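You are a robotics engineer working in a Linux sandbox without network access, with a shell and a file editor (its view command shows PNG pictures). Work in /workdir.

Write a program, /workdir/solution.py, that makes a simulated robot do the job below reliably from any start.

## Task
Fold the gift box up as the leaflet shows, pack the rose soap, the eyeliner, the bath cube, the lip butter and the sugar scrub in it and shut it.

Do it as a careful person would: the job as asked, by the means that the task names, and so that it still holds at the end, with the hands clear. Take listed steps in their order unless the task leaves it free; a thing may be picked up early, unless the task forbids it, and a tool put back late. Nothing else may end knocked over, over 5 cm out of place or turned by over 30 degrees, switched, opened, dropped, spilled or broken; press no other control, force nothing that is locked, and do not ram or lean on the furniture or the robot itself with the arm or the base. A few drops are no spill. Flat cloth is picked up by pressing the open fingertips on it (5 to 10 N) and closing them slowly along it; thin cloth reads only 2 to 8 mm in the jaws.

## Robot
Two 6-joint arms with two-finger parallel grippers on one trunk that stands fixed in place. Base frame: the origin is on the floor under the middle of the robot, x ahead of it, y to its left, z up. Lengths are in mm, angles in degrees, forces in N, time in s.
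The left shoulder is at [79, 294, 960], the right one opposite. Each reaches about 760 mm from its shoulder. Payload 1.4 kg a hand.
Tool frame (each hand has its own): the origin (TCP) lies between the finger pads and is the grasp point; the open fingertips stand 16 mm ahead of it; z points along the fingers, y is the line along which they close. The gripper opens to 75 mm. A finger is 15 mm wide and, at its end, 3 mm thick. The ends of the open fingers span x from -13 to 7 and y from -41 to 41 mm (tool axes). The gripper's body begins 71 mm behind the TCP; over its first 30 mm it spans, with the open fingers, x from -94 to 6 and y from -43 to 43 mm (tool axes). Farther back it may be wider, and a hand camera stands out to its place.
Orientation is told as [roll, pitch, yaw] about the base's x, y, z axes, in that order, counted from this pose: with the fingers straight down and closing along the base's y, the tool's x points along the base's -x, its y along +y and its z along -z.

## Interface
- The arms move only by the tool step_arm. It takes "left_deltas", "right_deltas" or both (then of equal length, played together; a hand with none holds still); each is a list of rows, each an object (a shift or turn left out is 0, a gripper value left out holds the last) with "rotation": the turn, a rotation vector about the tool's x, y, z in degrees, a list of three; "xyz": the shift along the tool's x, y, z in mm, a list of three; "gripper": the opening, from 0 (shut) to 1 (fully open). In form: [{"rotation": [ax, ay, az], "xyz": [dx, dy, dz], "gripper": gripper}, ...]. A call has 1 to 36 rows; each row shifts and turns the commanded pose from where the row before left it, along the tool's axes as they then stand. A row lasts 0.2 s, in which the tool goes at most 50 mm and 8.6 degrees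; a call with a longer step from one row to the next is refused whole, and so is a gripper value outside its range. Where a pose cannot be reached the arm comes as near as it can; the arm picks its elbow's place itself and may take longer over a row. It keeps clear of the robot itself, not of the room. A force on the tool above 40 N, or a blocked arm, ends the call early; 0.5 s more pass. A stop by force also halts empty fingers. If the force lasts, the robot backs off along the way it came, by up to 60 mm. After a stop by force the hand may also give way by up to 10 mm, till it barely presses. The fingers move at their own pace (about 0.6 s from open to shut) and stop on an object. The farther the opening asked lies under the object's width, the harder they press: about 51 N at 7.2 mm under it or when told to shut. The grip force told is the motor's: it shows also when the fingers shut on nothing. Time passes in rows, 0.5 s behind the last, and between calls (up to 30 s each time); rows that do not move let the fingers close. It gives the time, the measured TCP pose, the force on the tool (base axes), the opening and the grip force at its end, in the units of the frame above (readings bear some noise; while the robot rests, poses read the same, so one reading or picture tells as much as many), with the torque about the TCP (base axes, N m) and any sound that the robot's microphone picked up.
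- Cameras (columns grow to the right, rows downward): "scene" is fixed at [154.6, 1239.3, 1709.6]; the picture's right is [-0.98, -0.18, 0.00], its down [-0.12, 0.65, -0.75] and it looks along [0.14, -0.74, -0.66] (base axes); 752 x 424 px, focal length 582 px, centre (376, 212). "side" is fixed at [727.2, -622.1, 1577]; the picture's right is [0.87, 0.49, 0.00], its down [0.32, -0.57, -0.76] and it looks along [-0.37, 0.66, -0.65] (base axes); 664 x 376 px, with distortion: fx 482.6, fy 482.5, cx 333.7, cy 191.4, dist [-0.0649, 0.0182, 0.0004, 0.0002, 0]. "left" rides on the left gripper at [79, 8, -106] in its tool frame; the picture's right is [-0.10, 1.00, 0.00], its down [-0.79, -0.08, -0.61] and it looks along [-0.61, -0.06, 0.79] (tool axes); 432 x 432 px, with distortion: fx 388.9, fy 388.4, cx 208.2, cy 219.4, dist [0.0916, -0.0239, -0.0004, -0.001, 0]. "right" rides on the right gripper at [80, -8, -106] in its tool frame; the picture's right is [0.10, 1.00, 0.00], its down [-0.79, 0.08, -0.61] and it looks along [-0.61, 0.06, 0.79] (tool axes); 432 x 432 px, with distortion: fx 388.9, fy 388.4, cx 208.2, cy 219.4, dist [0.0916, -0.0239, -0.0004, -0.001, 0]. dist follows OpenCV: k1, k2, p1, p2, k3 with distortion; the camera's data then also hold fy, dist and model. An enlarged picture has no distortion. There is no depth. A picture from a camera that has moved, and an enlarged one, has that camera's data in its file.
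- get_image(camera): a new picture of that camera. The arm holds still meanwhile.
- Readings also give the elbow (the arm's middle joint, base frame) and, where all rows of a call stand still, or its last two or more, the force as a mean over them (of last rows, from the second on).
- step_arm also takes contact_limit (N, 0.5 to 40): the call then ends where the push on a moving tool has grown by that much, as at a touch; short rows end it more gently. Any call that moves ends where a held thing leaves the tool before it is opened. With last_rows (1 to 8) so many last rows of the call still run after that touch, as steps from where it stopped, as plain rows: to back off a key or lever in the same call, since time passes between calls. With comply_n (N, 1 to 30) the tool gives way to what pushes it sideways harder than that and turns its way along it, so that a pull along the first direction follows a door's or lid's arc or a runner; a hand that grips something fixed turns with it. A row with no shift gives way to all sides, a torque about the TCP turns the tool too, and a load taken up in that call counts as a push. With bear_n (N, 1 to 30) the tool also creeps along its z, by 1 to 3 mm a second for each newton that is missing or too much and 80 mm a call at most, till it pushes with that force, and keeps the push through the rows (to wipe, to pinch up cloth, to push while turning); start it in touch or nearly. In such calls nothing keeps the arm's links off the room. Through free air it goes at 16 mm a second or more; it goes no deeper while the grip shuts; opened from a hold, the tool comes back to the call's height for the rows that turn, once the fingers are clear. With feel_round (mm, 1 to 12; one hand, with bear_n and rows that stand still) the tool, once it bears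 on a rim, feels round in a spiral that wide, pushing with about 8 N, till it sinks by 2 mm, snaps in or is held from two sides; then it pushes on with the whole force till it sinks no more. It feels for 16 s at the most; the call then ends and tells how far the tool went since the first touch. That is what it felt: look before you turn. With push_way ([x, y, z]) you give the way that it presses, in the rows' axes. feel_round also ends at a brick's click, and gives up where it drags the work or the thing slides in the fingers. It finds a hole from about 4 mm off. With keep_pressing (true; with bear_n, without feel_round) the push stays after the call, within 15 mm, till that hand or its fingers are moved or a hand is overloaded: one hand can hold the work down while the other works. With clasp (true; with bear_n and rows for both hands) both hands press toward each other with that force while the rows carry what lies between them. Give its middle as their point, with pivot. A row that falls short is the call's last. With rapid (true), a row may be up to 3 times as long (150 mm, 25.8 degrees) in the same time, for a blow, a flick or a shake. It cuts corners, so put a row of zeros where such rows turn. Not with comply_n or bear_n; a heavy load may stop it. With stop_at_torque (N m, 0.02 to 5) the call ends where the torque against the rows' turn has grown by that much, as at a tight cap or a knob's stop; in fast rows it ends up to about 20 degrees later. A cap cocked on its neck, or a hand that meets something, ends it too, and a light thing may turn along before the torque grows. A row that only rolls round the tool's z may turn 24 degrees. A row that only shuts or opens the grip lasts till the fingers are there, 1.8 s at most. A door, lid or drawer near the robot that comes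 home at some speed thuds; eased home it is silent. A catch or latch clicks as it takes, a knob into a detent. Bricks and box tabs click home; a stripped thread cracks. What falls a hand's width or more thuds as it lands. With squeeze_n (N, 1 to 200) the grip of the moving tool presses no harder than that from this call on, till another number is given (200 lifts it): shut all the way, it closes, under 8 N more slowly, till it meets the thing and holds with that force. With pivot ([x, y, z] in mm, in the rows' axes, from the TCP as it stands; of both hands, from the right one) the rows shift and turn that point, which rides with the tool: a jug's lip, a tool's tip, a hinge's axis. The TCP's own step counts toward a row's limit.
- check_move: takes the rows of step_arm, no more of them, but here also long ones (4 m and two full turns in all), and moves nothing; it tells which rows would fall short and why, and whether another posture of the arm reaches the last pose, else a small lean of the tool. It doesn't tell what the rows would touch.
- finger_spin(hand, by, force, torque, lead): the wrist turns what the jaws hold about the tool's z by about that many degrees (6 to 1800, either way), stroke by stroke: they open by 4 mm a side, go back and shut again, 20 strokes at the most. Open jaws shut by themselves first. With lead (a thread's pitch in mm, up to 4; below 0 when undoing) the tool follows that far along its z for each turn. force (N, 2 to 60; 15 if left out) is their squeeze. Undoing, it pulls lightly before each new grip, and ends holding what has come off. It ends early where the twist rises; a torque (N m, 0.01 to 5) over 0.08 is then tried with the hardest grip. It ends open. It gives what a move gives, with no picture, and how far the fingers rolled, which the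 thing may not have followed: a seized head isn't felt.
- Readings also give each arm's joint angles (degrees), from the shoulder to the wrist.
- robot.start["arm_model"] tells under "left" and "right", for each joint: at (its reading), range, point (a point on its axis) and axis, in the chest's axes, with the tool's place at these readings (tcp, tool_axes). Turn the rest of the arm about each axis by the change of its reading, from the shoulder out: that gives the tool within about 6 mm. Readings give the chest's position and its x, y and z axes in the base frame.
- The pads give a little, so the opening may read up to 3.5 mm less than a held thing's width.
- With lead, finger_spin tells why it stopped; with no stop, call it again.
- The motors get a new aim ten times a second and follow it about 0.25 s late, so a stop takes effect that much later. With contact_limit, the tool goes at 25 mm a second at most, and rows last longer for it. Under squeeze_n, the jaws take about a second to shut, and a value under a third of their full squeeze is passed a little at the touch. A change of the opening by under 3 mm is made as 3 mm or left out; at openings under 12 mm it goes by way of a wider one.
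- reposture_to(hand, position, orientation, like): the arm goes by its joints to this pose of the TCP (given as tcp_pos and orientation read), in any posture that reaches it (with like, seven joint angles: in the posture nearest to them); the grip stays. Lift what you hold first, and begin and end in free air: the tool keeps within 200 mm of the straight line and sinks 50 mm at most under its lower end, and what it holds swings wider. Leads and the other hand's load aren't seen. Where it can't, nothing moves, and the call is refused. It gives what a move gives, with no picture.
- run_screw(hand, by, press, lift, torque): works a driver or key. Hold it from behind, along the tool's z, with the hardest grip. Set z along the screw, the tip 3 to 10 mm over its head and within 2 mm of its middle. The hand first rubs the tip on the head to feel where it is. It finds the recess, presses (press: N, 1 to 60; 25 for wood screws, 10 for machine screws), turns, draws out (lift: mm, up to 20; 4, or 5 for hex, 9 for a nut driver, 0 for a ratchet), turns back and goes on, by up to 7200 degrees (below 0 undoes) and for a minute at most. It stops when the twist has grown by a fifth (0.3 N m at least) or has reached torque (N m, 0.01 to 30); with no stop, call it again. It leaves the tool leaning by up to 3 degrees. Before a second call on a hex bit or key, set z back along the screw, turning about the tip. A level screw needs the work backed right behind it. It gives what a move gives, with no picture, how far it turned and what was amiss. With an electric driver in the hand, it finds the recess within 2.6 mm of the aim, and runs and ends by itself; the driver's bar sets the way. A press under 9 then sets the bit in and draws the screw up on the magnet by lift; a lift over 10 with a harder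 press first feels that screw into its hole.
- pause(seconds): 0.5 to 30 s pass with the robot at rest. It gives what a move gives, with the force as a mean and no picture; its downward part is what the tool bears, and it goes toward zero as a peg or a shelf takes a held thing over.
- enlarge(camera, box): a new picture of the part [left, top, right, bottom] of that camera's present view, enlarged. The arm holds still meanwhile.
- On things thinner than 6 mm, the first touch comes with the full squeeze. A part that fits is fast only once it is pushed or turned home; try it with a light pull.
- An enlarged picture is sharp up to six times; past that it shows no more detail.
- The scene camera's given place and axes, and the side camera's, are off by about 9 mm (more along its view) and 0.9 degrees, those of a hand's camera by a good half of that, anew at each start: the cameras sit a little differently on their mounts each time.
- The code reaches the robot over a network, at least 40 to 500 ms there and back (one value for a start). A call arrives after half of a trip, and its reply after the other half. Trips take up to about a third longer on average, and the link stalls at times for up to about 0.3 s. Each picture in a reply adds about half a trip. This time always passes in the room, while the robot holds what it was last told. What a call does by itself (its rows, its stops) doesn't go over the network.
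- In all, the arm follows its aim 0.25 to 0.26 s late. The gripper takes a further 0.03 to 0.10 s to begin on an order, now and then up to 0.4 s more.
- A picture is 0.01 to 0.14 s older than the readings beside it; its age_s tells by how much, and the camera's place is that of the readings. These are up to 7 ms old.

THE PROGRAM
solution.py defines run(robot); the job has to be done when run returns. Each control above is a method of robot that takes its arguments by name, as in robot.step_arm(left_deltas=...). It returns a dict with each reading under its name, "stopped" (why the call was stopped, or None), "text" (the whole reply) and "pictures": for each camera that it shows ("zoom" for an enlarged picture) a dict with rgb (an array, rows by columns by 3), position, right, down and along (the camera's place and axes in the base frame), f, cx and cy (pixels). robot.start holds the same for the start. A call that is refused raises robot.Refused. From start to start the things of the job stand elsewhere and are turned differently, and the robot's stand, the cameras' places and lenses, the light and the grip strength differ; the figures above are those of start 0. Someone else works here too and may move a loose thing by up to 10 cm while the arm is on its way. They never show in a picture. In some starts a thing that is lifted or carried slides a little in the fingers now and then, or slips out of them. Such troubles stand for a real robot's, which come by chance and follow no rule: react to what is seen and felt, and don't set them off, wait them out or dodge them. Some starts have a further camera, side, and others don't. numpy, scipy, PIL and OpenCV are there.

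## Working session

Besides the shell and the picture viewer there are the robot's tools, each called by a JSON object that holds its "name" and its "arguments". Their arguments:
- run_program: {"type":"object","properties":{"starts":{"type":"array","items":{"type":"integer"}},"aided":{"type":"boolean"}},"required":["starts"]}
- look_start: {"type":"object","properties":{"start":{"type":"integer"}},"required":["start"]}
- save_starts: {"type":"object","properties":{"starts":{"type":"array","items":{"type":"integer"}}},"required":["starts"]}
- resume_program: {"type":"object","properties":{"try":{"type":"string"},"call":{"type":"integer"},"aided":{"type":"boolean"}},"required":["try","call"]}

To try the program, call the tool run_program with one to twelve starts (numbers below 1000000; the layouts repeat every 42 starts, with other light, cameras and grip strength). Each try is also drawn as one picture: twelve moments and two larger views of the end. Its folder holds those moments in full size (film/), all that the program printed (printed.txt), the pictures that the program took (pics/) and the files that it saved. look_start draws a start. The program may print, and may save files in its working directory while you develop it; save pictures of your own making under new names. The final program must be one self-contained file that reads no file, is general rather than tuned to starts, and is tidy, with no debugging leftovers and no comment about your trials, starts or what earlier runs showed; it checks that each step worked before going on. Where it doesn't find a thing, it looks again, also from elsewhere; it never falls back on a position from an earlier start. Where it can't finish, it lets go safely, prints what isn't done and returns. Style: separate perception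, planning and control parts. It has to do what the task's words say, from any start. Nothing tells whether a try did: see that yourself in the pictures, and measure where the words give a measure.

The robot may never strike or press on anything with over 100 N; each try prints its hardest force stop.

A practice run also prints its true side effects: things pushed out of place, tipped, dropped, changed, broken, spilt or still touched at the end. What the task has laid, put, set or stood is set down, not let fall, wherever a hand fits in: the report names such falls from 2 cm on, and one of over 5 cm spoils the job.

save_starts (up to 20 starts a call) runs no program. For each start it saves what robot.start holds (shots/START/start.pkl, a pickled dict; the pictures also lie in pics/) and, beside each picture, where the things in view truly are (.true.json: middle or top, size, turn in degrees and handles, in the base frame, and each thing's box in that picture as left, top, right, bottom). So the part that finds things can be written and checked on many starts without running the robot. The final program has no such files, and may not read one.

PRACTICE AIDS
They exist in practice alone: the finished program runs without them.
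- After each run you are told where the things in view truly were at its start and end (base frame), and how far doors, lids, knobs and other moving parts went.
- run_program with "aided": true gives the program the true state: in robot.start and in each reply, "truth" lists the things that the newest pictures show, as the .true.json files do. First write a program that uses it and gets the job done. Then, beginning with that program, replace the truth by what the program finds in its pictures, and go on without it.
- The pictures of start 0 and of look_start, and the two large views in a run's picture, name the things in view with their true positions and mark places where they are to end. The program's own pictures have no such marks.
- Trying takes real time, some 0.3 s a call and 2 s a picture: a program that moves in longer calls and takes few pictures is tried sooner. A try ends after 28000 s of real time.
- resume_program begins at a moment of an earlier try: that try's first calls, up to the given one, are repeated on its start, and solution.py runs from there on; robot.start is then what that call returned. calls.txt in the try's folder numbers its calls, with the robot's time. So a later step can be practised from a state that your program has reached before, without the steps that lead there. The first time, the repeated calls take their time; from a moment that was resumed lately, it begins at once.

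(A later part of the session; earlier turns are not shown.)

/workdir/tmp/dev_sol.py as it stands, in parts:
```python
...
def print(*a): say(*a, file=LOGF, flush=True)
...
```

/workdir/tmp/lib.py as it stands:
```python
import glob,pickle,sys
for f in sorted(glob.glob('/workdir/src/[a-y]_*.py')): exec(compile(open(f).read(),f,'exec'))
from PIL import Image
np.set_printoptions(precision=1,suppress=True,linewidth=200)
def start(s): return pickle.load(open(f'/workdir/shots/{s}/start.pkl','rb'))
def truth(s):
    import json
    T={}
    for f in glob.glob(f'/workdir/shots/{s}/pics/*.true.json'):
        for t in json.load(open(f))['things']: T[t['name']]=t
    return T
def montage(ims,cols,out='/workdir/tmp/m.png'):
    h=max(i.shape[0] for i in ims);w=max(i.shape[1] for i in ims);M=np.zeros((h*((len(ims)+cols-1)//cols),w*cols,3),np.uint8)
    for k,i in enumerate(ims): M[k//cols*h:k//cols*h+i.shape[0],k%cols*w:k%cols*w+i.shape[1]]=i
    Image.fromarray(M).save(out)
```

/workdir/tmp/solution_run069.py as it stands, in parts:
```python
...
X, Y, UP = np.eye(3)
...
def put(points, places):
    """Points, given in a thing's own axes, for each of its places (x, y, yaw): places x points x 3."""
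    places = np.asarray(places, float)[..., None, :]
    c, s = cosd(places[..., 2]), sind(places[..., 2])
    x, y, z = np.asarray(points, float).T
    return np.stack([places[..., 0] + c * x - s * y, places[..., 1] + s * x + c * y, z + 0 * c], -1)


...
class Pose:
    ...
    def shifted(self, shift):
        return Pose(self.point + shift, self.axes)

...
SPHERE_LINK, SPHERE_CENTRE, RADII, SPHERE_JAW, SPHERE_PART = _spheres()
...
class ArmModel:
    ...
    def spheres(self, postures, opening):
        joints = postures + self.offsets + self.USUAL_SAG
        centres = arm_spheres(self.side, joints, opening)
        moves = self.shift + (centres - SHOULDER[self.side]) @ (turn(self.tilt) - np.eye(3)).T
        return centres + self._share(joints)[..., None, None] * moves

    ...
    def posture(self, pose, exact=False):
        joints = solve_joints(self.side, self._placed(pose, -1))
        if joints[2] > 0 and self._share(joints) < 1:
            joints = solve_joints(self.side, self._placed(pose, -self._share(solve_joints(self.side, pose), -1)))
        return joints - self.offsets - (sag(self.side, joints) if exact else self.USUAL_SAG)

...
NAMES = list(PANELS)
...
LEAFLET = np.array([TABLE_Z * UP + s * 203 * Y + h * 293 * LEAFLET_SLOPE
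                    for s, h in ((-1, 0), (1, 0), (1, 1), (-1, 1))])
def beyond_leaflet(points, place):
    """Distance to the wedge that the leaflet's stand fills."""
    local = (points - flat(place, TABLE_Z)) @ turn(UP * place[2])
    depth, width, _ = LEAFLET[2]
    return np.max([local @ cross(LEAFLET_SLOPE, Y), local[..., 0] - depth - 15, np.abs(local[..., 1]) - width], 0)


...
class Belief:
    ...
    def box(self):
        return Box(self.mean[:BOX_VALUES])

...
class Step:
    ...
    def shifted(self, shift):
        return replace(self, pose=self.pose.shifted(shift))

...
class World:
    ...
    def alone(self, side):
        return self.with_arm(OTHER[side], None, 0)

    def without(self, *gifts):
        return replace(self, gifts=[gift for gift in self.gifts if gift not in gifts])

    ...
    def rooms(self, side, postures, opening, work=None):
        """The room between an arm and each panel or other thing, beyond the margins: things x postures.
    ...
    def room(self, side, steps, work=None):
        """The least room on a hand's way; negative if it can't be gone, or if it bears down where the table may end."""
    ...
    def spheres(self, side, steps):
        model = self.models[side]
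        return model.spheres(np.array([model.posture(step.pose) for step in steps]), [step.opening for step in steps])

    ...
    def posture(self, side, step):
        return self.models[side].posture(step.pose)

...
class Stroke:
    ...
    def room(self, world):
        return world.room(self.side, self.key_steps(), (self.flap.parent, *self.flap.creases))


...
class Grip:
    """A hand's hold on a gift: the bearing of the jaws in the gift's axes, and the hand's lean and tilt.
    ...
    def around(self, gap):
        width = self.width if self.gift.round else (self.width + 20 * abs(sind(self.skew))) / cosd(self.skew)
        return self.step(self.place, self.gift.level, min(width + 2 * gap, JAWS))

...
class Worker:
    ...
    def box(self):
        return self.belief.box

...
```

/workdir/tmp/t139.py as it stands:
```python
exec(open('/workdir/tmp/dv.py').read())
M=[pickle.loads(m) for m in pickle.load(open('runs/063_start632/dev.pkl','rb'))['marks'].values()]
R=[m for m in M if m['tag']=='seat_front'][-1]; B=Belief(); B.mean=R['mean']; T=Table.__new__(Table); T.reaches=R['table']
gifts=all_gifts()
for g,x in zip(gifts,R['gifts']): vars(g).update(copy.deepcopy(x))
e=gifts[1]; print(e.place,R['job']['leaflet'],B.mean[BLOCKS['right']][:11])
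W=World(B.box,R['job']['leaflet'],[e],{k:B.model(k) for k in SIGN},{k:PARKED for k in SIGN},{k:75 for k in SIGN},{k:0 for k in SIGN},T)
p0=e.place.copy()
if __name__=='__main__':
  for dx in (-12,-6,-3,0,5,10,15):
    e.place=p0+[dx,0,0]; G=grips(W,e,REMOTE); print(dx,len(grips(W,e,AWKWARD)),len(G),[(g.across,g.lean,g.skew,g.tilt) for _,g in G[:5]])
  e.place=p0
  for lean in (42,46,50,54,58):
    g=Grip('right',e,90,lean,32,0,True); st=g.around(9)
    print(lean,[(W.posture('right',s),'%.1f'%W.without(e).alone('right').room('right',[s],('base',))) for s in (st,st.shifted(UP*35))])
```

```bash
cd /workdir && cat src/g_paths.py | sed -n 1,135p; cat src/b_robot.py
```

```text
# ======================================================================================
# Planning: free space
# ======================================================================================

NO_FORCE = np.zeros(3)
JOINT_COST = np.array([1.0, 1.0, 0.9, 0.6, 0.5, 0.3])
PARKED = np.array([-65.0, -5.0, 100.0, 70.0, 90.0, 0.0])


@dataclass(frozen=True, eq=False)
class Step:
    """A point on a hand's way: its true pose, its opening, and the force that a point of it presses with."""
    pose: Pose
    opening: float
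    force: np.ndarray = field(default_factory=NO_FORCE.copy)
    contact: np.ndarray = field(default_factory=NO_FORCE.copy)

    def shifted(self, shift):
        return replace(self, pose=self.pose.shifted(shift))

    def pressing(self, force):
        return replace(self, force=force)

    def toward(self, other, share):
        pairs = (self.opening, other.opening), (self.force, other.force), (self.contact, other.contact)
        return Step(self.pose.toward(other.pose, share), *[(1 - share) * a + share * b for a, b in pairs])

    def line(self, other, count):
        return [self.toward(other, (i + 1) / count) for i in range(count)]


@dataclass(frozen=True, eq=False)
class Plan:
    """Moves, one after the other or side by side, and what they cost; none if the work can't be done."""
    cost: float = np.inf
    moves: tuple = ()


def finger_lead(axes, toward, depth):
    """How far the shut fingers, at a depth behind their end, stand ahead of that end in a direction."""
    way = toward @ axes
    return depth * (0.84 * max(-way[0], 0) + 0.16 * abs(way[1]) - way[2])


def fingertip_at(point, axes, toward, force=0.0):
    """The step at which the shut fingers, pushing toward a direction, touch a point."""
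    contact = np.clip(30 * toward @ axes, [-7, -2.5, 0], [7, 2.5, 0])
    return Step(Pose.placing(contact, point, axes), 0.0, force * toward, contact)


def between_arms(centres, others):
    """Distance of spheres' centres to the spheres of the other arm, beyond a margin."""
    return (spatial.distance.cdist(centres.reshape(-1, 3), others) - RADII).min(1).reshape(centres.shape[:-1]) - 22


@dataclass(frozen=True, eq=False)
class World:
    """What the arms have to keep clear of."""
    box: Box
    leaflet: np.ndarray
    gifts: list
    models: dict
    postures: dict
    openings: dict
    doubts: dict
    table: Table = None

    def with_arm(self, side, posture, opening):
        return replace(self, postures={**self.postures, side: posture}, openings={**self.openings, side: opening})

    def alone(self, side):
        return self.with_arm(OTHER[side], None, 0)

    def without(self, *gifts):
        return replace(self, gifts=[gift for gift in self.gifts if gift not in gifts])

    def beyond_things(self, point):
        return min(self.box.distances(point[None]).min(), beyond_leaflet(point, self.leaflet) - 20,
                   *[gift.distance(point) for gift in self.gifts])

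    def rooms(self, side, postures, opening, work=None):
        """The room between an arm and each panel or other thing, beyond the margins: things x postures.

        `work` names the panels that the fingers of a working hand may touch; they may touch the table, too.
        """
        postures, free = np.atleast_2d(postures), work is None
        centres = self.models[side].spheres(postures, opening)
        radii = RADII + self.doubts[side]
        panels = np.full((len(NAMES), *centres.shape[:2]), 100.0)
        low = centres[..., 2] - radii < self.box.corners()[:, 2].max() + 60
        touched = np.outer(np.isin(NAMES, work or ()), np.broadcast_to(FINGERS, low.shape)[low])
        panels[:, low] = np.where(touched, 100, self.box.distances(centres[low]))
        room = [*panels - (10 if free else 2),
                centres[..., 2] - TABLE_Z - (28 if free else np.where(FINGERS, -np.inf, 5)),
                beyond_leaflet(centres, self.leaflet) - 20,
                np.where(UPPER_ARM, np.inf, beyond_trunk(centres) - 5)]
        room += [gift.distance(centres) - (10 if free else 3) for gift in self.gifts]
        if self.postures[OTHER[side]] is not None:
            other = self.models[OTHER[side]].spheres(self.postures[OTHER[side]], self.openings[OTHER[side]])
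            room.append(between_arms(centres, other))
        own = np.linalg.norm(centres[:, HAND, None] - centres[:, None, UPPER_ARM], axis=-1)
        own -= RADII[HAND, None] + RADII[UPPER_ARM]
        return np.vstack([(room - radii).min(2), own.min((1, 2)) - 15, 2 * (joint_room(postures) - 3)])

    def clearance(self, side, postures, opening, work=None):
        return self.rooms(side, postures, opening, work).min(0)

    def room(self, side, steps, work=None):
        """The least room on a hand's way; negative if it can't be gone, or if it bears down where the table may end."""
        model, openings, postures = self.models[side], [step.opening for step in steps], []
        for step in steps:
            postures.append(model.posture(step.pose))
            if joint_room(postures[-1]) < 3:
                return 2 * (joint_room(postures[-1]) - 3)
        aims = np.array([posture + model.give(posture, step.force, step.contact)
                         for posture, step in zip(postures, steps)])
        trunk = beyond_trunk(arm_spheres(side, aims, openings)[:, ~UPPER_ARM]) - RADII[~UPPER_ARM]
        table = [32 - self.table.beyond(step.pose.at(step.contact)) for step in steps if step.force[2] < -8]
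        things = self.clearance(side, postures, openings, work)
        return min(things.min(), trunk.min() - 10, 2 * joint_room(aims).min() - 2, *table)

    def spheres(self, side, steps):
        model = self.models[side]
        return model.spheres(np.array([model.posture(step.pose) for step in steps]), [step.opening for step in steps])

    def swept(self, moves):
        return [centres for move in moves for centres in self.spheres(move.side, move.key_steps())]

    def effort(self, side, posture):
        """How far an arm has to turn its joints to get to a posture."""
        return np.abs((posture - self.postures[side]) * JOINT_COST).max()

    def posture(self, side, step):


# ======================================================================================
# Models: the robot
# ======================================================================================
# An arm is described in its zero posture, with the upper arm upright and the hand pointing ahead.

SIGN = {"left": 1, "right": -1}
OTHER = {"left": "right", "right": "left"}
JAWS = 75.0
TIP_AHEAD = 16.0
ZERO_JOINTS = np.array([0.0, 0.0, 90.0, 0.0, 90.0, 0.0])
JOINT_LOW = np.array([-148.0, -88.0, 22.0, -88.0, 2.0, -118.0])
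JOINT_HIGH = np.array([173.0, 118.0, 175.0, 88.0, 178.0, 118.0])
JOINT_POINTS = np.array([[60, 0, -40.9], [80, 0, 0], [80, 0, 264], [325, 0, 324], [399, 0, 363.5], [434.3, 0, 324]])
JOINT_AXES = {side: np.array([[0, 0, -s], Y, Y, Y, [0, 0, s], [-s, 0, 0]], float) for side, s in SIGN.items()}
CROOK = np.degrees(np.arctan2(60, 245))  # the elbow's angle in a stretched arm
ZERO_HAND = Pose(np.array([565.3 + TIP_AHEAD, 0.0, 280.0]), np.array([[0.0, 0, 1], [0, 1, 0], [-1, 0, 0]]))
SHOULDER = {side: np.array([60.0, 300.0 * s, 960.0]) for side, s in SIGN.items()}
PLATE = np.array([[-45.0, -450, 850], [165.0, 450, 893]])
LENS = {side: np.array([79.5, 8.0 * s, -122.0]) for side, s in SIGN.items()}
LENS_ALONG = {side: unit([-0.61, -0.06 * s, 0.79]) for side, s in SIGN.items()}
MASSES = ((1, (80, 0, 132), 1.3), (2, (200, 0, 320), 1.0), (3, (380, 0, 350), 0.46), (4, (420, 0, 324), 0.35),
          (5, (495, 0, 322), 1.1))
MOTOR_GIVE = np.degrees(1 / np.array([300.0, 350.0, 300.0, 20.0, 10.0, 13.0]))  # degrees for each N m
GEAR_GIVE = np.array([0.12, 0.04, 0.07, 0.45, 0.57, 0.31])  # the part that the readings don't show
_SPIN = {side: np.array([np.cross(np.eye(3), a) for a in axes]) for side, axes in JOINT_AXES.items()}


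def link_frames(side, joints):
    """Rotation and origin of the six links, for one posture or many."""
    joints = np.asarray(joints, float)
    angles = np.radians(joints - ZERO_JOINTS)[..., None, None]
    turns = np.eye(3) + np.sin(angles) * _SPIN[side] + (1 - np.cos(angles)) * (_SPIN[side] @ _SPIN[side])
    rotation, origin = np.eye(3), SHOULDER[side] * [0, 1, 1]
    rotations, origins = [], []
    for i, point in enumerate(JOINT_POINTS):
        turned = rotation @ turns[..., i, :, :]
        rotation, origin = turned, origin + (rotation - turned) @ point
        rotations.append(rotation)
        origins.append(origin)
    return np.stack(rotations, -3), np.stack(origins, -2)


def hand_pose(side, joints):
    rotations, origins = link_frames(side, joints)
    return Pose(origins[5] + rotations[5] @ ZERO_HAND.point, rotations[5] @ ZERO_HAND.axes)


def joint_lines(side, joints):
    """Axis of each joint and a point on it."""
    rotations, origins = link_frames(side, joints)
    return (np.einsum("nij,nj->ni", rotations, JOINT_AXES[side]),
            origins + np.einsum("nij,nj->ni", rotations, JOINT_POINTS))


def joint_torques(side, joints, force, at):
    axes, points = joint_lines(side, joints)
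    return (axes * np.cross(at - points, force)).sum(1) / 1000


def sag(side, joints):
    """How far the joints give under the arm's own weight."""
    rotations, origins = link_frames(side, joints)
    return GEAR_GIVE * sum(joint_torques(side, joints, -9.81 * mass * UP, origins[link] + rotations[link] @ centre)
                           * (np.arange(6) <= link) for link, centre, mass in MASSES)


def solve_joints(side, pose):
    """The joint angles for a pose; beyond the arm's reach they lie outside their range."""
    upper, fore = 264.0, np.hypot(245, 60)
    wrist = pose.at([-44.0, 0.0, -166.3 - TIP_AHEAD]) - SHOULDER[side]
    yaw = bearing(wrist)
    m = turn(-UP * yaw) @ pose.axes @ ZERO_HAND.axes.T
    pitch = np.degrees(np.arctan2(-m[2, 0], m[0, 0]))
    swing = np.degrees(np.arcsin(np.clip(m[1, 0], -1, 1)))
    roll = np.degrees(np.arctan2(-m[1, 2], m[1, 1]))
    ahead, up = np.hypot(wrist[0], wrist[1]) - 20 - 74 * cosd(pitch), wrist[2] + 74 * sind(pitch)
    span = np.clip(np.hypot(ahead, up), 20, upper + fore - 0.01)
    shoulder = np.degrees(np.arctan2(ahead, up) - np.arccos((upper**2 + span**2 - fore**2) / (2 * upper * span)))
    elbow = 180 + CROOK - np.degrees(np.arccos((upper**2 + fore**2 - span**2) / (2 * upper * fore)))
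    elbow -= (np.hypot(ahead, up) - span) / 4
    s = SIGN[side]
    return np.array([-s * yaw, shoulder, elbow, pitch - shoulder - elbow + 90, 90 + s * swing, -s * roll])


def joint_room(joints):
    """How far the tightest joint is from its limit."""
    return np.minimum(joints - JOINT_LOW, JOINT_HIGH - joints).min(-1)


def _spheres():
    """Rows of link, centre, radius, jaw (-1, 1, or 0 for none) and part."""
    rows = [(0, (60, 0, -55), 48), (1, (80, 0, 0), 55), *[(1, (80, 0, z), 40) for z in (70, 130, 190)],
            (2, (80, 0, 264), 58), (2, (125, 0, 315), 48), *[(2, (x, 0, 324), 36) for x in (185, 230, 275)],
            (3, (325, 0, 324), 48), (3, (360, 0, 360), 38), (3, (399, 0, 392), 45), (4, (408, 0, 324), 40)]
    rows = [(link, centre, radius, 0, 0 if link < 2 else 1) for link, centre, radius in rows]
    body = [((-44, 0, -132), 33), ((85, 0, -128), 25), ((52, 0, -130), 13), ((22, 0, -128), 14)]
    body += [((x, y, -103), 20) for x in (-76, -44, -12) for y in (-26, 0, 26)]
    rows += [(5, ZERO_HAND.at(centre), radius, 0, 2) for centre, radius in body]
    for jaw in (-1, 1):
        for depth, radius, places in ((3, 3, (4, -4)), (14, 4, (3, -6, -14)), (28, 5, (2, -8, -17, -26)),
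                                      (44, 7, (0, -12, -24, -37)), (62, 11, (-3, -19, -35, -52)),
                                      (80, 13, (-8, -32, -56, -80)), (100, 13, (-8, -80))):
            rows += [(5, ZERO_HAND.at([x, jaw * (radius - 1), -depth]), radius, jaw, 4 if depth < 70 else 3)
                     for x in places]
    return [np.array(column) for column in zip(*rows)]


SPHERE_LINK, SPHERE_CENTRE, RADII, SPHERE_JAW, SPHERE_PART = _spheres()
UPPER_ARM, HAND, FINGERS = SPHERE_PART == 0, SPHERE_PART >= 2, SPHERE_PART == 4


def arm_spheres(side, joints, opening):
    """Centres of the spheres that cover an arm, for one posture or many."""
    rotations, origins = link_frames(side, joints)
    centres = SPHERE_CENTRE + (np.asarray(opening, float)[..., None] * SPHERE_JAW / 2)[..., None] * Y
    return origins[..., SPHERE_LINK, :] + (rotations[..., SPHERE_LINK, :, :] @ centres[..., None])[..., 0]


class ArmModel:
    """An arm as it truly is. Its errors: shift (3) and tilt (2) of its foot, and an offset for each joint.

    A nearly stretched arm shows only a share of its foot's error. Postures are given as the motors read them.
    """
    USUAL_SAG = np.array([0.0, 0.35, 0.45, 0.15, 0.0, 0.0])

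    def __init__(self, side, errors):
        self.side, self.shift, self.tilt, self.offsets = side, errors[:3].copy(), flat(errors[3:5]), errors[5:11].copy()

    def _joints(self, posture):
        return posture + self.offsets + sag(self.side, posture)

    def _stretch(self, joints, way=1):
        """How far the foot is shifted along the arm, and the most of that which shows."""
        yaw, bend = -SIGN[self.side] * joints[..., 0], (joints[..., 2] - CROOK) / 2
        slope, (x, y, z) = joints[..., 1] + bend, self.shift
        along = (x * cosd(yaw) + y * sind(yaw)) * sind(slope) + z * cosd(slope)
        return along, 38.7 * sind(np.maximum(bend - 2.15 * way * np.sign(along), 1))

    def _share(self, joints, way=1):
        along, most = self._stretch(joints, way)
        return most / np.maximum(np.abs(along), most)

    def _placed(self, pose, share):
        return pose.turned(share * self.tilt, SHOULDER[self.side]).shifted(share * self.shift)

    def pose(self, posture):
        joints = self._joints(posture)
        return self._placed(hand_pose(self.side, joints), self._share(joints))

    def spheres(self, postures, opening):
        joints = postures + self.offsets + self.USUAL_SAG
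        centres = arm_spheres(self.side, joints, opening)
        moves = self.shift + (centres - SHOULDER[self.side]) @ (turn(self.tilt) - np.eye(3)).T
        return centres + self._share(joints)[..., None, None] * moves

    def twists(self, posture):
        """The twist (turn, shift) by which each error moves the hand."""
        joints = self._joints(posture)
        (axes, points), (along, most) = joint_lines(self.side, joints), self._stretch(joints)
        reach = unit(points[3] - points[1])
        shifts = np.eye(3) - np.outer(reach, reach) * np.interp(abs(along) - most, (-5, 5), (0, 1))
        lines = [(X, SHOULDER[self.side]), (Y, SHOULDER[self.side]), *zip(axes, points + self.shift)]
        twists = [[0, 0, 0, *shift] for shift in shifts] + [np.radians([*axis, *cross(at, axis)]) for axis, at in lines]
        return [*self._share(joints) * np.array(twists[:5]), *twists[5:]]

    def posture(self, pose, exact=False):
        joints = solve_joints(self.side, self._placed(pose, -1))
        if joints[2] > 0 and self._share(joints) < 1:
            joints = solve_joints(self.side, self._placed(pose, -self._share(solve_joints(self.side, pose), -1)))
        return joints - self.offsets - (sag(self.side, joints) if exact else self.USUAL_SAG)

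    def give(self, posture, force, contact):
        """How far beyond a posture the motors must aim so that a point of the hand presses with a force."""
        if not np.any(force):
            return np.zeros(6)
        point = hand_pose(self.side, posture).at(contact)
        return (MOTOR_GIVE + GEAR_GIVE) * joint_torques(self.side, posture, force, point)

    def stiffness(self, posture):
        """Force for each mm by which the fingertips are aimed under a level that they rest on."""
        point = hand_pose(self.side, posture).point
        torques = np.array([joint_torques(self.side, posture, axis, point) for axis in np.eye(3)])
        return np.linalg.inv(1000 * torques * np.radians(MOTOR_GIVE + GEAR_GIVE) @ torques.T)[2, 2]


def beyond_trunk(points):
    """Distance to the plate that carries the arms and to the mast on it."""
    return np.minimum(beyond_box(points, *PLATE), np.hypot(points[..., 0] + 50, points[..., 1]) - 45)
```

```bash
cd /workdir && cat tmp/dv.py; time python3 tmp/t139.py
```

```text
exec(open('/workdir/tmp/lib.py').read())
import time
def short(n): return ''.join(w[0] for w in n.split()) if ' ' in n else n[:3]
def DS(s): return pickle.load(open(f'/workdir/tmp/ds_{s if "_" in str(s) else "048_start%d"%s}.pkl','rb'))
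def mk(r):
    rgb=cv2.imdecode(r['png'],1);v=View(r['name'],dict(r['meta'],rgb=rgb),r['postures'],r['openings']);B=Belief();B.mean,B.covariance=r['mean'].copy(),r['cov'].copy();return v,B,rgb
def offset(V):
    d=[r['after'][:3]-r['true'][:3] for r in V if r.get('share',0)>.65 and r['call']>60];return np.median(d,0)
def trueB(r,off,sp=1.):
    v,B,rgb=mk(r);B.expect(place=r['true'][:3]+off,shift=3)
    for n,a,age in zip(NAMES[1:],r['true'][3:],r['age']): B.expect_angle(n,a,sp if abs(age)<6 else 3)
    return v,B,rgb
def draw(B,v,rgb,text='',k=1):
    im=cv2.resize(rgb,None,fx=k,fy=k,interpolation=cv2.INTER_CUBIC);cam=B.camera(v);B.mask(v)
    e,px,nr,g=Edges.of(B.box,cam.position).seen(v,cam);c=v.contrast(e,px,nr,np.linspace(-2,2,9)[None]).max(1)
    for p,ci in zip(px,c): cv2.circle(im,np.round((p+.5)*k-.5).astype(int),1,(0,255,0) if ci>EDGE_STEP else (0,0,255),-1)
    cv2.putText(im,text,(3,14),0,.5,(255,255,0));return im
[701.2 -96.  -15.5] [734.4 193.8  15. ] [-3.7 -4.5  2.1 -0.1 -0.8  0.  -0.2 -0.  -1.9  0.7  0.6]
-12 0 1 [(90, 36, 32, 14)]
-6 0 1 [(90, 36, 32, 14)]
-3 0 0 []
0 1 0 []
5 0 0 []
10 0 0 []
15 0 0 []
42 [(array([18.2, 73. , 47.7, 19.1, 90.3,  0.9]), '-9.0'), (array([18.2, 69.6, 46.5, 23.8, 90.2,  0.9]), '-0.8')]
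46 [(array([18.2, 69.5, 57.5,  9. , 90.4,  0.9]), '-8.4'), (array([18.2, 65.6, 56.9, 13.4, 90.4,  0.9]), '-5.8')]
50 [(array([18.3, 67.2, 65. , -0.3, 90.5,  0.8]), '-8.1'), (array([18.3, 62.9, 64.9,  4.1, 90.5,  0.8]), '-7.3')]
54 [(array([18.3, 65.8, 71.1, -9. , 90.7,  0.8]), '-13.8'), (array([18.3, 61.2, 71.4, -4.7, 90.6,  0.8]), '-7.9')]
58 [(array([ 18.4,  65.1,  76.1, -17.3,  90.8,   0.7]), '-24.3'), (array([ 18.3,  60.2,  76.8, -13.1,  90.8,   0.7]), '-8.0')]
real	0m2.385s
user	0m2.375s
sys	0m0.126s
```

```bash
cd /workdir && cat > tmp/t140.py <<'E'
__name__='x'
exec(open('/workdir/tmp/t139.py').read())
for lean,skew,tilt in ((42,32,0),(46,32,0),(42,32,14),(46,20,14),(46,0,14),(46,0,0),(36,32,14)):
    g=Grip('right',e,90,lean,skew,tilt,True); st=g.around(9)
    w=W.without(e).alone('right')
    out=[]
    for s in (st,st.shifted(UP*35),g.lookout):
        p=W.posture('right',s)
        r=w.rooms('right',p,s.opening,('base',))[:,0]
        out.append('table %.0f leaf %.0f trunk %.0f own %.0f joint %.0f'%tuple(r[-5:]))
    print(lean,skew,tilt,out)
    c=W.spheres('right',[st])[0]; d=beyond_leaflet(c,W.leaflet)-RADII; i=d.argmin(); print('   nearest',i,c[i],RADII[i],d[i])
print(LEAFLET, put(LEAFLET,W.leaflet))
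E
python3 tmp/t140.py; grep -n -A12 "^def beyond_leaflet" src/*.py; grep -n "LEAFLET" src/*.py
```

```text
[701.2 -96.  -15.5] [734.4 193.8  15. ] [-3.7 -4.5  2.1 -0.1 -0.8  0.  -0.2 -0.  -1.9  0.7  0.6]
42 32 0 ['table 17 leaf 98 trunk 148 own 301 joint 45', 'table 52 leaf 115 trunk 155 own 290 joint 43', 'table 74 leaf 161 trunk 186 own 286 joint 88']
   nearest 28 [ 685.5 -131.   753.6] 3 117.50282795093567
46 32 0 ['table 7 leaf 98 trunk 156 own 316 joint 65', 'table 42 leaf 115 trunk 164 own 306 joint 64', 'table 64 leaf 166 trunk 194 own 299 joint 107']
   nearest 28 [ 685.4 -131.   754. ] 3 117.74375102121408
42 32 14 ['table 18 leaf 95 trunk 151 own 300 joint 46', 'table 53 leaf 113 trunk 159 own 289 joint 44', 'table 75 leaf 158 trunk 189 own 284 joint 89']
   nearest 28 [ 685.3 -130.2  749. ] 3 115.20990509342212
46 20 14 ['table 9 leaf 98 trunk 160 own 323 joint 72', 'table 44 leaf 116 trunk 168 own 314 joint 72', 'table 66 leaf 169 trunk 198 own 305 joint 115']
   nearest 51 [674.3 -73.7 762.6] 3 118.44293678160795
46 0 14 ['table 9 leaf 90 trunk 150 own 332 joint 62', 'table 44 leaf 108 trunk 159 own 328 joint 61', 'table 66 leaf 154 trunk 188 own 313 joint 103']
   nearest 51 [682.5 -69.9 761.5] 3 110.25391214422154
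46 0 0 ['table 7 leaf 86 trunk 119 own 314 joint 9', 'table 42 leaf 104 trunk 125 own 302 joint 5', 'table 64 leaf 141 trunk 161 own 306 joint 61']
   nearest 51 [682.7 -69.1 754. ] 3 106.15714449774521
36 32 14 ['table 33 leaf 95 trunk 127 own 266 joint -10', 'table 68 leaf 113 trunk 132 own 250 joint -19', 'table 90 leaf 151 trunk 172 own 261 joint 52']
   nearest 28 [ 685.2 -130.2  748.5] 3 114.95315463516313
[[   0.  -203.   740. ]
 [   0.   203.   740. ]
 [ 146.5  203.   993.7]
 [ 146.5 -203.   993.7]] [[786.9  -2.3 740. ]
 [681.8 389.8 740. ]
 [823.3 427.7 993.7]
 [928.4  35.6 993.7]]
src/c_box.py:172:def beyond_leaflet(points, place):
src/c_box.py-173-    """Distance to the wedge that the leaflet's stand fills."""
src/c_box.py-174-    local = (points - flat(place, TABLE_Z)) @ turn(UP * place[2])
src/c_box.py-175-    depth, width, _ = LEAFLET[2]
src/c_box.py-176-    return np.max([local @ cross(LEAFLET_SLOPE, Y), local[..., 0] - depth - 15, np.abs(local[..., 1]) - width], 0)
src/c_box.py-177-
src/c_box.py-178-
src/c_box.py-179-@dataclass(eq=False)
src/c_box.py-180-class Gift:
src/c_box.py-181-    """A gift: its size and range of hues (none for black), and once it is found its place (x, y, yaw) and level."""
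src/c_box.py-182-    name: str
src/c_box.py-183-    size: tuple
src/c_box.py-184-    round: bool
src/c_box.py:167:LEAFLET_SLOPE = np.array([cosd(60), 0.0, sind(60)])
src/c_box.py:168:LEAFLET = np.array([TABLE_Z * UP + s * 203 * Y + h * 293 * LEAFLET_SLOPE
src/c_box.py:175:    depth, width, _ = LEAFLET[2]
src/c_box.py:176:    return np.max([local @ cross(LEAFLET_SLOPE, Y), local[..., 0] - depth - 15, np.abs(local[..., 1]) - width], 0)
src/c_box.py:241:        points = np.vstack([box.corners(["base"]), box.at(0, 220), put(LEAFLET, leaflet), middles])
src/f_things.py:9:    inside, outside = rim_points(LEAFLET, inset)
src/f_things.py:33:    for corners in [put(LEAFLET, leaflet)] + [box.corners([name]) for name in NAMES]:
src/m_job.py:160:            views += filter(None, [self.look_down(corner, FAR_LOOK) for corner in put(LEAFLET[:2], self.leaflet)])
```

```bash
cd /workdir && ls runs/065_start716/film | head -20; ls runs/065_start716/pics | head -5
```

```text
00_0s.png
01_45s.png
02_76s.png
03_124s.png
04_207s.png
05_322s.png
06_475s.png
07_605s.png
08_749s.png
09_984s.png
10_1223s.png
11_1492s.png
000_left.json
000_left.png
000_right.json
000_right.png
000_scene.json
```

```bash
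cd /workdir && cat > tmp/t141.py <<'E'
__name__='x'
exec(open('/workdir/tmp/t139.py').read())
print([ (m['tag'],m['mean'][:3]) for m in M])
print(W.box.place)
for lean,skew,tilt in ((42,32,0),(46,32,0),(42,32,14),(46,20,14),(46,0,14),(46,0,0),(36,32,14)):
    g=Grip('right',e,90,lean,skew,tilt,True); st=g.around(9)
    w=W.without(e).alone('right')
    p=W.posture('right',st)
    r=w.rooms('right',p,st.opening,('base',))[:,0]
    print(lean,skew,tilt,NAMES[r[:len(NAMES)].argmin()],r[:len(NAMES)].min(), w.room('right',[st],('base',)))
E
python3 tmp/t141.py
```

```text
[701.2 -96.  -15.5] [734.4 193.8  15. ] [-3.7 -4.5  2.1 -0.1 -0.8  0.  -0.2 -0.  -1.9  0.7  0.6]
[('find_box', array([458.7, 141.7,  -8.4])), ('find_gifts', array([458.7, 141.7,  -8.4])), ('seen', array([457.5, 140.6,  -8.6])), ('seen', array([457.7, 140.3,  -8.6])), ('seen', array([459.1, 139. ,  -8.2])), ('seen', array([458.4, 138.5,  -8.1])), ('seen', array([460.5, 137.9,  -8. ])), ('seen', array([461.6, 137.6,  -7.5])), ('seen', array([463.1, 138.2,  -7.6])), ('seen', array([471.5, 138. ,  -6.8])), ('seen', array([477.7, 136.4,  -6.3])), ('seen', array([484.6, 136.2,  -5.9])), ('seen', array([436.5,  92.7,  -0.3])), ('seen', array([430.6,  94.1,  -0.2])), ('seen', array([425.9,  93.8,   0.4])), ('seen', array([425.3,  93.5,   0.7])), ('seen', array([422.5,  94.5,   0.8])), ('fold_sides', array([417.9,  94.6,   0.5])), ('seen', array([417. , 103.9,   1.1])), ('seen', array([417.4, 104.1,   1. ])), ('seen', array([417.1, 103.8,   1. ])), ('seen', array([417.4, 104.5,   1.1])), ('fold_ears', array([417.7, 104.5,   1.1])), ('seen', array([417.3, 104.1,   1.1])), ('seen', array([408.1, 104.8,  -0.4])), ('roll_front', array([406.4, 101.5,   1.3])), ('seen', array([433.5, 131.9,  -9.6])), ('seen', array([433.2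, 132.3,  -9.8])), ('seen', array([432.5, 132.4,  -9.9])), ('seen', array([433.6, 132.9, -10.1])), ('seen', array([434.5, 131.3, -10.4])), ('seen', array([434.9, 132.3, -10.5])), ('seen', array([434.7, 131.8, -11. ])), ('seen', array([435.1, 130.2, -11.3])), ('seen', array([434.8, 131.7, -11.3])), ('seen', array([438.5, 131.7, -11.7])), ('seen', array([438.6, 132.5, -11.6])), ('seen', array([435.8,  90.1,   0. ])), ('seen', array([434.6,  85.8,   0. ])), ('seen', array([434.8,  81.6,   0.3])), ('fold_lid_flaps', array([434.4,  81.7,   0.3])), ('seen', array([455.2, -40.3,   0.6])), ('seen', array([454.4, -40.2,   0.5])), ('raise_back', array([455.2, -40.4,   0.5])), ('seat_front', array([455.4, -40.5,   0.6])), ('carried', array([455.4, -40.5,   0.6])), ('carried', array([455.4, -40.5,   0.6])), ('carried', array([455.4, -40.5,   0.6])), ('carried', array([455.4, -40.5,   0.6])), ('seen', array([455.5, -39.9,   0.7])), ('find_gifts', array([455.5, -39.9,   0.7])), ('carried', array([455.5, -39.9,   0.7])), ('pack', array([455.5, -39.9,   0.7])), ('shut', array([455.6, -42.6,   0.8]))]
[455.4 -40.5   0.6]
42 32 0 front -8.974744828789518 -8.974744828789518
46 32 0 front -8.446949811767912 -8.446949811767912
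42 32 14 front -1.1094851092385838 -1.1094851092385838
46 20 14 inner -24.662046748544682 -24.662046748544682
46 0 14 right side -20.99614645081601 -20.99614645081601
46 0 0 right side -22.573530970386184 -22.573530970386184
36 32 14 front 2.0301711283064385 -9.891540163820949
```

View /workdir/runs/065_start716/film.png

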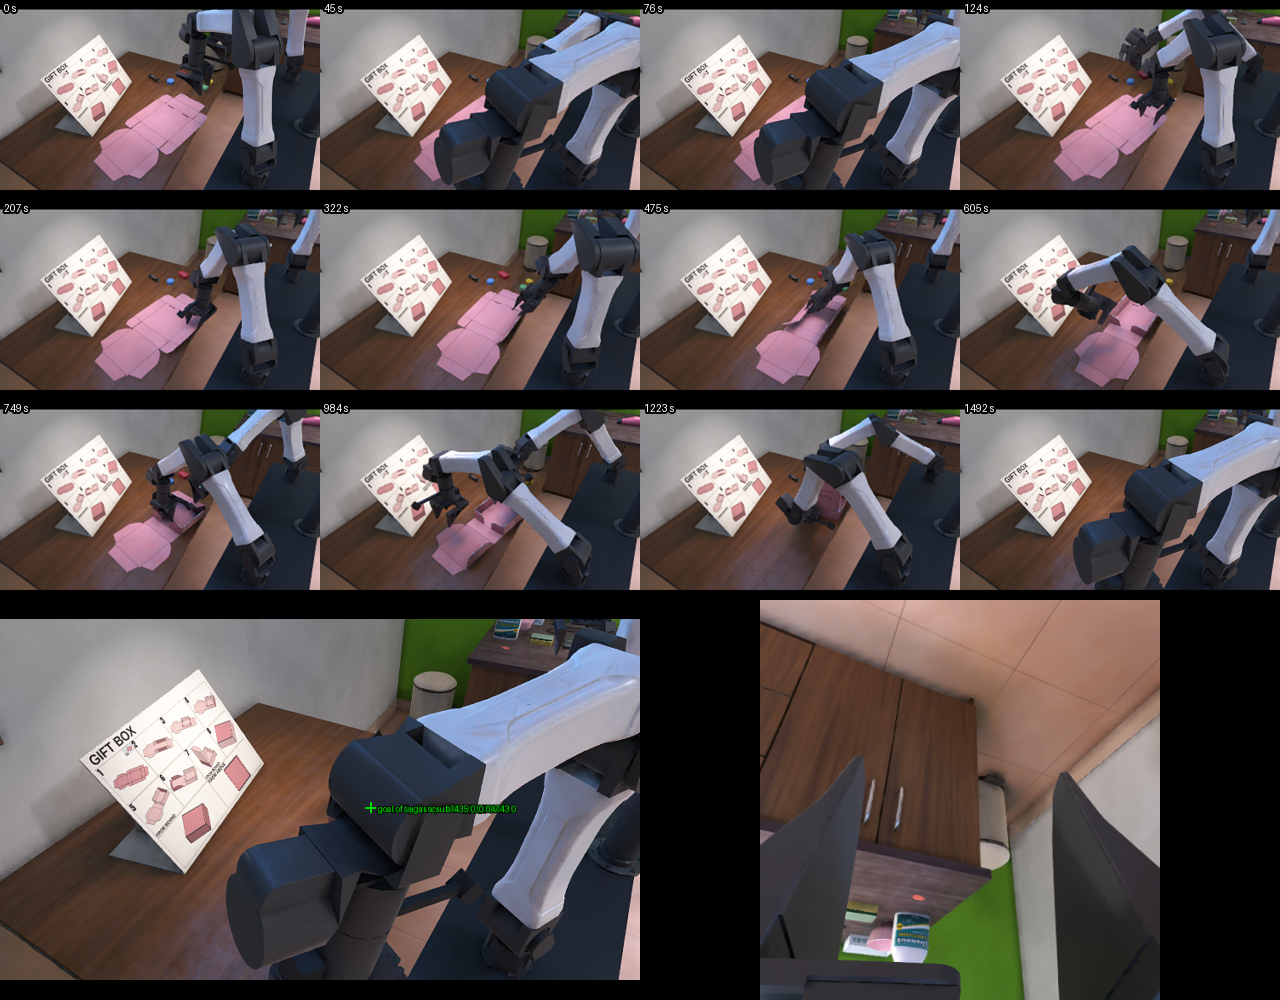

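```bash
cd /workdir && cat tmp/fake.py; cat dev2/harness.py dev2/common.py dev2/all.py
```

```text
# dry run with a perfect fake robot (no pictures of use)
import sys,runpy,pickle,numpy as np,os,json,glob
os.chdir('/workdir/tmp')
G=runpy.run_path(os.environ.get('SOL','/workdir/solution.py'));G=G['Hands'].__init__.__globals__
s=int(sys.argv[1]);st=pickle.load(open(f'/workdir/shots/{s}/start.pkl','rb'))
T={}
for f in glob.glob(f'/workdir/shots/{s}/pics/*.true.json'):
    for t in json.load(open(f))['things']: T[t['name']]=t
st['truth']=list(T.values())
class R:
    Refused=RuntimeError
    def __init__(s):
        s.start=st;s.r={k:v for k,v in st.items() if k not in('pictures','truth')};s.r['stopped']=None;s.r['text']=''
        if G.get('RESUME'): s.r.update(pickle.loads(G['RESUME'][1])['reading']);s.start=dict(s.r)
        s.p={h:G['hand_pose'](h,np.delete(np.array(s.r[h+'_joint angles']),2)).backed(16) for h in('left','right')}
    def step_arm(s,**k):
        for h in s.p:
            rows=k.get(h+'_deltas',[]);assert len(rows)<=36
            for r in rows:
                p=s.p[h];s.p[h]=G['Pose'](p.at(np.array(r['xyz'])),p.axes@G['turn'](r.get('rotation',[0,0,0])))
                if 'gripper' in r: s.r[h+'_width']=max(75*r['gripper'],R.floor)
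                q=G['solve_joints'](h,s.p[h].backed(-16));s.r[h+'_joint angles']=list(np.insert(q,2,0))
                if G['joint_room'](q)<0: print('LIMIT',q)
        s.r['time']+=.2*max(len(k.get(h+'_deltas',[])) for h in s.p)+.7;return dict(s.r)
    def get_image(s,camera): return dict(s.r,pictures={camera:st['pictures'][camera]})
    def enlarge(s,camera,box): return dict(s.r,pictures={'zoom':st['pictures'][camera]})
    def pause(s,seconds): return dict(s.r)
def _look(job,name,reach=0):
    B=job.belief;n=G['BOX_VALUES'];B.covariance[:n]=0;B.covariance[:,:n]=0;B.loosen(np.arange(n),np.ones(n)*.5);return .9
G['Worker'].look=_look;G['RESCUE']=False;G['fresh']=lambda:{}
def _sight(job,g,view):
    if g.place is not None: return 1,g.place,g.level
    t=T[g.name];return 1,np.array([*t['centre'][:2],t['yaw']])+np.r_[(job.box.place-G['tplace']())[:2],0],740.
G['Carrier'].sight=_sight
_r=G['Carrier'].reach_for
def _rf(job,*a):
    p=_r(job,*a);R.floor=p[0].width;return p
G['Carrier'].reach_for=_rf;R.floor=0
G['hook'](G['Carrier'],'carry',after=lambda*a:setattr(R,'floor',0))
G['hook'](G['Folder'],'begin',before=lambda job,m:setattr(R,'floor',8.5 if m.work==G['FRONT_WALL'] else 0))
G['hook'](G['Folder'],'lock',before=lambda*a:setattr(R,'floor',0))
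def _ck(h,*a): h.clicks+=1
G['hook'](G['Hands'],'grip',after=_ck)
if len(sys.argv)>2: G['Worker'].look_well=lambda job,*a,**k:_look(job,0)
G['LOGF']=open('/workdir/tmp/log%d.txt'%s,'w')
G['dump']=lambda:pickle.dump(dict(marks=G['DEV']['marks']),open('/workdir/tmp/dev%d.pkl'%s,'wb'))
G['run'](R())


# ---------------- dev harness ----------------
import pickle, time, traceback, sys
np.set_printoptions(precision=1, suppress=True, linewidth=200)
LOGF = open('log.txt', 'w'); say = print
def print(*a): say(*a, file=LOGF, flush=True)
DEV = dict(calls=0, views=[], marks={}, log=[], truth={})
def tname(n): return n.replace('gift box ','').replace(' wall','').replace('wall ','').replace('lid wing','wing').replace('lid flap','tuck')
def short(n): return ''.join(w[0] for w in n.split()) if ' ' in n else n[:3]
_call0 = Hands._call
def _call(self, tool, **a):
    if self.reading['time'] > 3200: raise RuntimeError('dev time limit')
    r = _call0(self, tool, **a); DEV['calls'] += 1
    for t in r.get('truth') or []: DEV['truth'][tname(t['name'])] = dict(t, call=DEV['calls'])
    DEV['log'].append(dict(call=DEV['calls'], tool=tool, r={k: v for k, v in self.reading.items() if k not in ('pictures', 'arm_model')}))
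    if r.get('stopped') or 'out of reach' in r.get('text', ''): print('  STOP', DEV['calls'], str(r['stopped'])[:90], [x[:150] for x in r['text'].split('\n') if 'reach' in x])
    snd = [x for x in r.get('text', '').split('\n') if any(w in x.lower() for w in ('sound', 'click', 'thud', 'heard'))]
    if snd: print('  SOUND', DEV['calls'], snd)
    return r
Hands._call = _call
def tangles(): return {n: t['now'] for n, t in DEV['truth'].items() if 'now' in t}
def tplace():
    g = DEV['truth'].get('gift box'); return np.array([*g['centre'][:2], g['yaw']]) if g else np.zeros(3)
def tstr():
    g = DEV['truth'].get('gift box')
    if not g: return ''
    return '%d,%d,%d%s ' % (*tplace(), ' T%d' % g['tilt'] if g['tilt'] else '') + ' '.join('%s=%.0f%s' % (short(n), a, '' if DEV['truth'][n]['call'] == DEV['calls'] else '?') for n, a in sorted(tangles().items()) if abs(a) > 1.5 and (DEV['truth'][n]['call'] == DEV['calls'] or VERBOSE > 1))
def show(job, side, tag=''):
    h = job.hands; P = h.pose(side); p = job.box.local(P.point); y = P.axes[:, 1]
    print(' ', tag, '#%d t%.0f' % (DEV['calls'], h.reading['time']), side[0], p, 'tilt%.1f' % np.degrees(np.arcsin(y[2] * np.sign(y @ (P.point - job.box.centre)))), 'F', np.round(h.reading[side + '_wrist_force']).astype(int), 'w%.1f/%.0f g%.0f' % (h.width(side), h.jaws[side], h.reading[side + '_grip_force']), '|', tstr())
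VERBOSE = 1
JOB = []
_follow0 = Hands.follow
def _follow(self, ways, **k):
    r = _follow0(self, ways, **k)
    if JOB and VERBOSE > 0 and max(map(len, ways.values())) > 2:
        for side in ways: show(JOB[0], side, sys._getframe(1).f_code.co_name[:6])
    return r
Hands.follow = _follow
_play0 = Hands._play
def _play(self, ways, **k):
    r = _play0(self, ways, **k)
    if not r and 'body' in self.reading['text']:
        for side, w in ways.items():
            d = np.array([beyond_trunk(arm_spheres(side, a, o))[~UPPER_ARM] - RADII[~UPPER_ARM] for a, o in w]); i = d.min(0).argmin()
            print('   trunk', d.min(1), 'sphere', (SPHERE_CENTRE[~UPPER_ARM][i] - ZERO_HAND.point) @ ZERO_HAND.axes, SPHERE_LINK[~UPPER_ARM][i], 'aim', w[-1][0])
    return r
Hands._play = _play
_view0 = Hands._view
def _view(self, name, picture):
    v = _view0(self, name, picture); v.call = DEV['calls']; v.meta = {k: x for k, x in picture.items() if k != 'rgb'}; v.jpg = cv2.imencode('.png', picture['rgb'])[1]
    return v
Hands._view = _view
_update0 = Belief.update
def _update(self, view, *a, **k):
    rec = dict(call=view.call, name=view.name, meta=view.meta, png=view.jpg, postures=view.postures, openings=view.openings, mean=self.mean.copy(), cov=self.covariance.copy(), args=(a, k), group=DEV.get('group'), truth=copy.deepcopy(DEV['truth']))
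    DEV['views'].append(rec); s = _update0(self, view, *a, **k); rec['after'] = self.mean.copy(); rec['share'] = s
    if VERBOSE > 0:
        T = tangles(); d = ' '.join('%s%+.0f' % (short(n), self.box[n] - T[n]) for n in T if n in INDEX and DEV['truth'][n]['call'] == DEV['calls'] and abs(self.box[n] - T[n]) > 4)
        print('  look #%d %s %.2f' % (view.call, view.name, s), self.box.place - tplace(), d)
    return s
Belief.update = _update
def mark(job, tag, quiet=False):
    h = job.hands
    DEV['marks'][DEV['calls']] = pickle.dumps(dict(tag=tag, mean=job.belief.mean, cov=job.belief.covariance, aims=h.aims, trims=h.trims, jaws=h.jaws, truth=DEV['truth'],
        reading={k: v for k, v in h.reading.items() if k not in ('pictures', 'arm_model', 'truth')}, start=DEV['start'],
        gifts=[dict(vars(g)) for g in job.gifts], table=job.table and job.table.reaches, job={k: v for k, v in vars(job).items() if k not in ('belief', 'hands', 'gifts', 'table') and not callable(v)}))
    if quiet: return print('  mark', DEV['calls'])
    print('MARK', tag, DEV['calls'], 't%.0f' % h.reading['time'], 'wall%.0f cpu%.0f' % (time.time() - T0, time.process_time()), tstr())
T0 = time.time()
class _Start:
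    def __init__(s, robot, start): s.robot, s.start, s.Refused = robot, start, robot.Refused
    def __getattr__(s, k): return getattr(s.robot, k)
def begin(robot, cls):
    if RESUME is None:
        st = robot.start
        DEV['start'] = {**{k: v for k, v in st.items() if k not in ('pictures', 'arm_model', 'truth')}, 'pictures': {n: {**p, 'rgb': p['rgb'].shape} for n, p in st['pictures'].items()}}
        for t in st.get('truth') or []: DEV['truth'][tname(t['name'])] = dict(t, call=0)
        return cls(robot)
    R = pickle.loads(RESUME[1]); DEV['calls'] = RESUME[0]; DEV['start'] = R['start']; DEV['truth'] = R['truth']
    job = cls(_Start(robot, {**R['start'], 'pictures': {n: {**p, 'rgb': np.zeros(p['rgb'], np.uint8)} for n, p in R['start']['pictures'].items()}}))
    h = job.hands; h.reading.update(R['reading']); h.reading.update(robot.start); h.aims, h.trims, h.jaws = R['aims'], R['trims'], R['jaws']
    job.belief.mean, job.belief.covariance = R['mean'], R['cov']; vars(job).update(R['job'])
    job.table = Table.__new__(Table); job.table.reaches = R['table']
    for g, d in zip(job.gifts, R['gifts']): vars(g).update(d)
    return job
def true_gifts(job):
    for g in job.gifts:
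        t = DEV['truth'].get(g.name)
        if t: g.place = np.array([*t['centre'][:2], t['yaw']]) + np.r_[(job.box.place - tplace())[:2], 0]; g.level = t['foot_top_z'][0]
def true_angles(job, spread=2):
    for n, a in tangles().items():
        if n in INDEX and abs(job.box[n] - a) > 1.5 and DEV['truth'][n]['call'] == DEV['calls']: job.belief.expect_angle(n, a, spread)
def dump():
    pickle.dump({k: DEV[k] for k in ('views', 'marks', 'log')}, open('dev.pkl', 'wb'))
def wrap_run(body, cls):
    def run(robot):
        try: JOB.append(begin(robot, cls)); body(JOB[0])
        except Exception: print(traceback.format_exc()); say(traceback.format_exc()[-300:])
        finally: dump()
    return run
def snap(job, name, tag, box=None):
    h = job.hands; r = h._call('enlarge', camera=name, box=box) if box else h._call('get_image', camera=name)
    DEV['snaps'] = DEV.get('snaps', 0) + 1
    cv2.imwrite('s%03d_%s.png' % (DEV['snaps'], tag), r['pictures']['zoom' if box else name]['rgb'][..., ::-1])
def mstr(job, m):
    if isinstance(m, Stroke): return '%s %s a%.0f in%.0f top%d lean%d K%.1f' % (type(m).__name__, short(m.flap.creases[-1]), m.angle, m.inside, m.top, m.lean, job.world.stiffness(m.side, m.start))
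    p = m.steps[0].pose; return '%s at %s z %s x %s c%.0f' % (m.side[0], job.box.local(p.point).astype(int), np.round(p.axes[:, 2] @ job.box.axes, 1), np.round(p.axes[:, 0] @ job.box.axes, 1), m.cost)
def hook(cls, name, before=None, after=None):
    f = getattr(cls, name)
    def g(job, *a, **k):
        t = time.process_time()
        if before: before(job, *a)
        r = f(job, *a, **k)
        if after: after(job, r, time.process_time() - t, *a)
        return r
    setattr(cls, name, g)
def fresh(): return {n: a for n, a in tangles().items() if n in INDEX and DEV['truth'][n]['call'] > DEV.get('since', 0)}
RESCUE = False
def _inspect(job):
    DEV['since'] = DEV['calls']; DEV['group'] = DEV['calls']; err = None
    try: _inspect0(job)
    except Trouble as e: err = e
    DEV['group'] = None; T = fresh(); bad = {n: job.box[n] - a for n, a in T.items() if abs(job.box[n] - a) > 7 and n not in ("top", "inner") and a > -3}; d = job.box.place - tplace()
    print('SEEN', 'n%d' % sum(v['call'] > DEV['since'] for v in DEV['views']), '%d,%d,%d' % tuple(job.box.place), ' '.join('%s=%.0f' % (short(n), job.box[n]) + ('(%+.0f)' % (job.box[n] - T[n]) if abs(job.box[n] - T.get(n, job.box[n])) > 2 else '') for n in sorted(NAMES[1:]) if abs(job.box[n]) > 5 or n in bad))
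    if T and (bad or err or np.abs(d).max() > 20):
        print('WRONG', err, bad, d)
        if RESCUE:
            for n, a in T.items():
                if n in bad or job.belief.spread(n) > 3: job.belief.expect_angle(n, a, 1.5)
            job.belief.expect(place=tplace() + getattr(job, 'off', 0), shift=3); job.look('scene'); job.look_well(job.idle, (220, 380)); err = None
    elif T: job.off = d
    if err: raise err
    if not job.busy: mark(job, 'seen', True)
_inspect0 = Worker.inspect; Worker.inspect = _inspect
_init0 = Trouble.__init__
def _tinit(self, *a): Exception.__init__(self, *a); print('TROUBLE', DEV['calls'], *a)
Trouble.__init__ = _tinit
TASKS = 'find_box find_gifts fold_sides fold_ears roll_front fold_lid_flaps raise_back seat_front pack shut'.split()
for _n in TASKS: hook(Folder, _n, after=lambda job, r, t, n=_n: mark(job, n))
hook(Folder, 'arrange', after=lambda job, r, t, p, work: print('PLAN', DEV['calls'], '%.0fs' % t, ' | '.join(mstr(job, m) for m in r)))
hook(Folder, 'slide', before=lambda job, m: print('SLIDE', job.box.place, m.boxes[-1].place, m.work[:1], mstr(job, m)))
def gerr(job, g, place):
    t = DEV['truth'].get(g.name)
    return '' if not t or place is None else 'err %s tilt %s z%.0f' % (np.r_[place[:2] - t['centre'][:2] - getattr(job, 'off', np.zeros(3))[:2], 0 if g.round else wrap(place[2] - t['yaw'], 180)].astype(int), t['tilt'], t['foot_top_z'][0])
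def _sight(job, r, t, g, view):
    print('  sight #%d' % view.call, view.name, short(g.name), '%.2f' % r[0], None if r[1] is None else r[1].astype(int), gerr(job, g, r[1]))
    DEV['views'].append(dict(call=view.call, name=view.name, meta=view.meta, png=view.jpg, postures=view.postures, openings=view.openings, mean=job.belief.mean.copy(), cov=job.belief.covariance.copy(), truth=copy.deepcopy(DEV['truth']), gift=g.name, leaflet=job.leaflet, found=r))
hook(Carrier, 'sight', after=_sight)
hook(Carrier, 'reach_for', after=lambda job, r, t, g, *a: print('CARRY', DEV['calls'], g.name, r[0].side, r[0].across, r[0].lean, g.place.astype(int), r[1].astype(int)))
hook(Carrier, 'carry', after=lambda job, *a: mark(job, 'carried', True))
hook(Hands, 'grip', after=lambda h, r, t, side, o: show(JOB[0], side, 'grip'))
_run0 = run
def whole(skip=(), stop=None):
    def body(job):
        globals()['Folder'] = lambda robot: job
        for n in list(skip) + (TASKS[TASKS.index(stop):] if stop else []): setattr(job, n, lambda: None)
        _run0(job.hands.robot); print('END t%.0f' % job.hands.reading['time'], tstr())
    return wrap_run(body, Folder)
run = whole(TASKS[:2] if RESUME else ())
```

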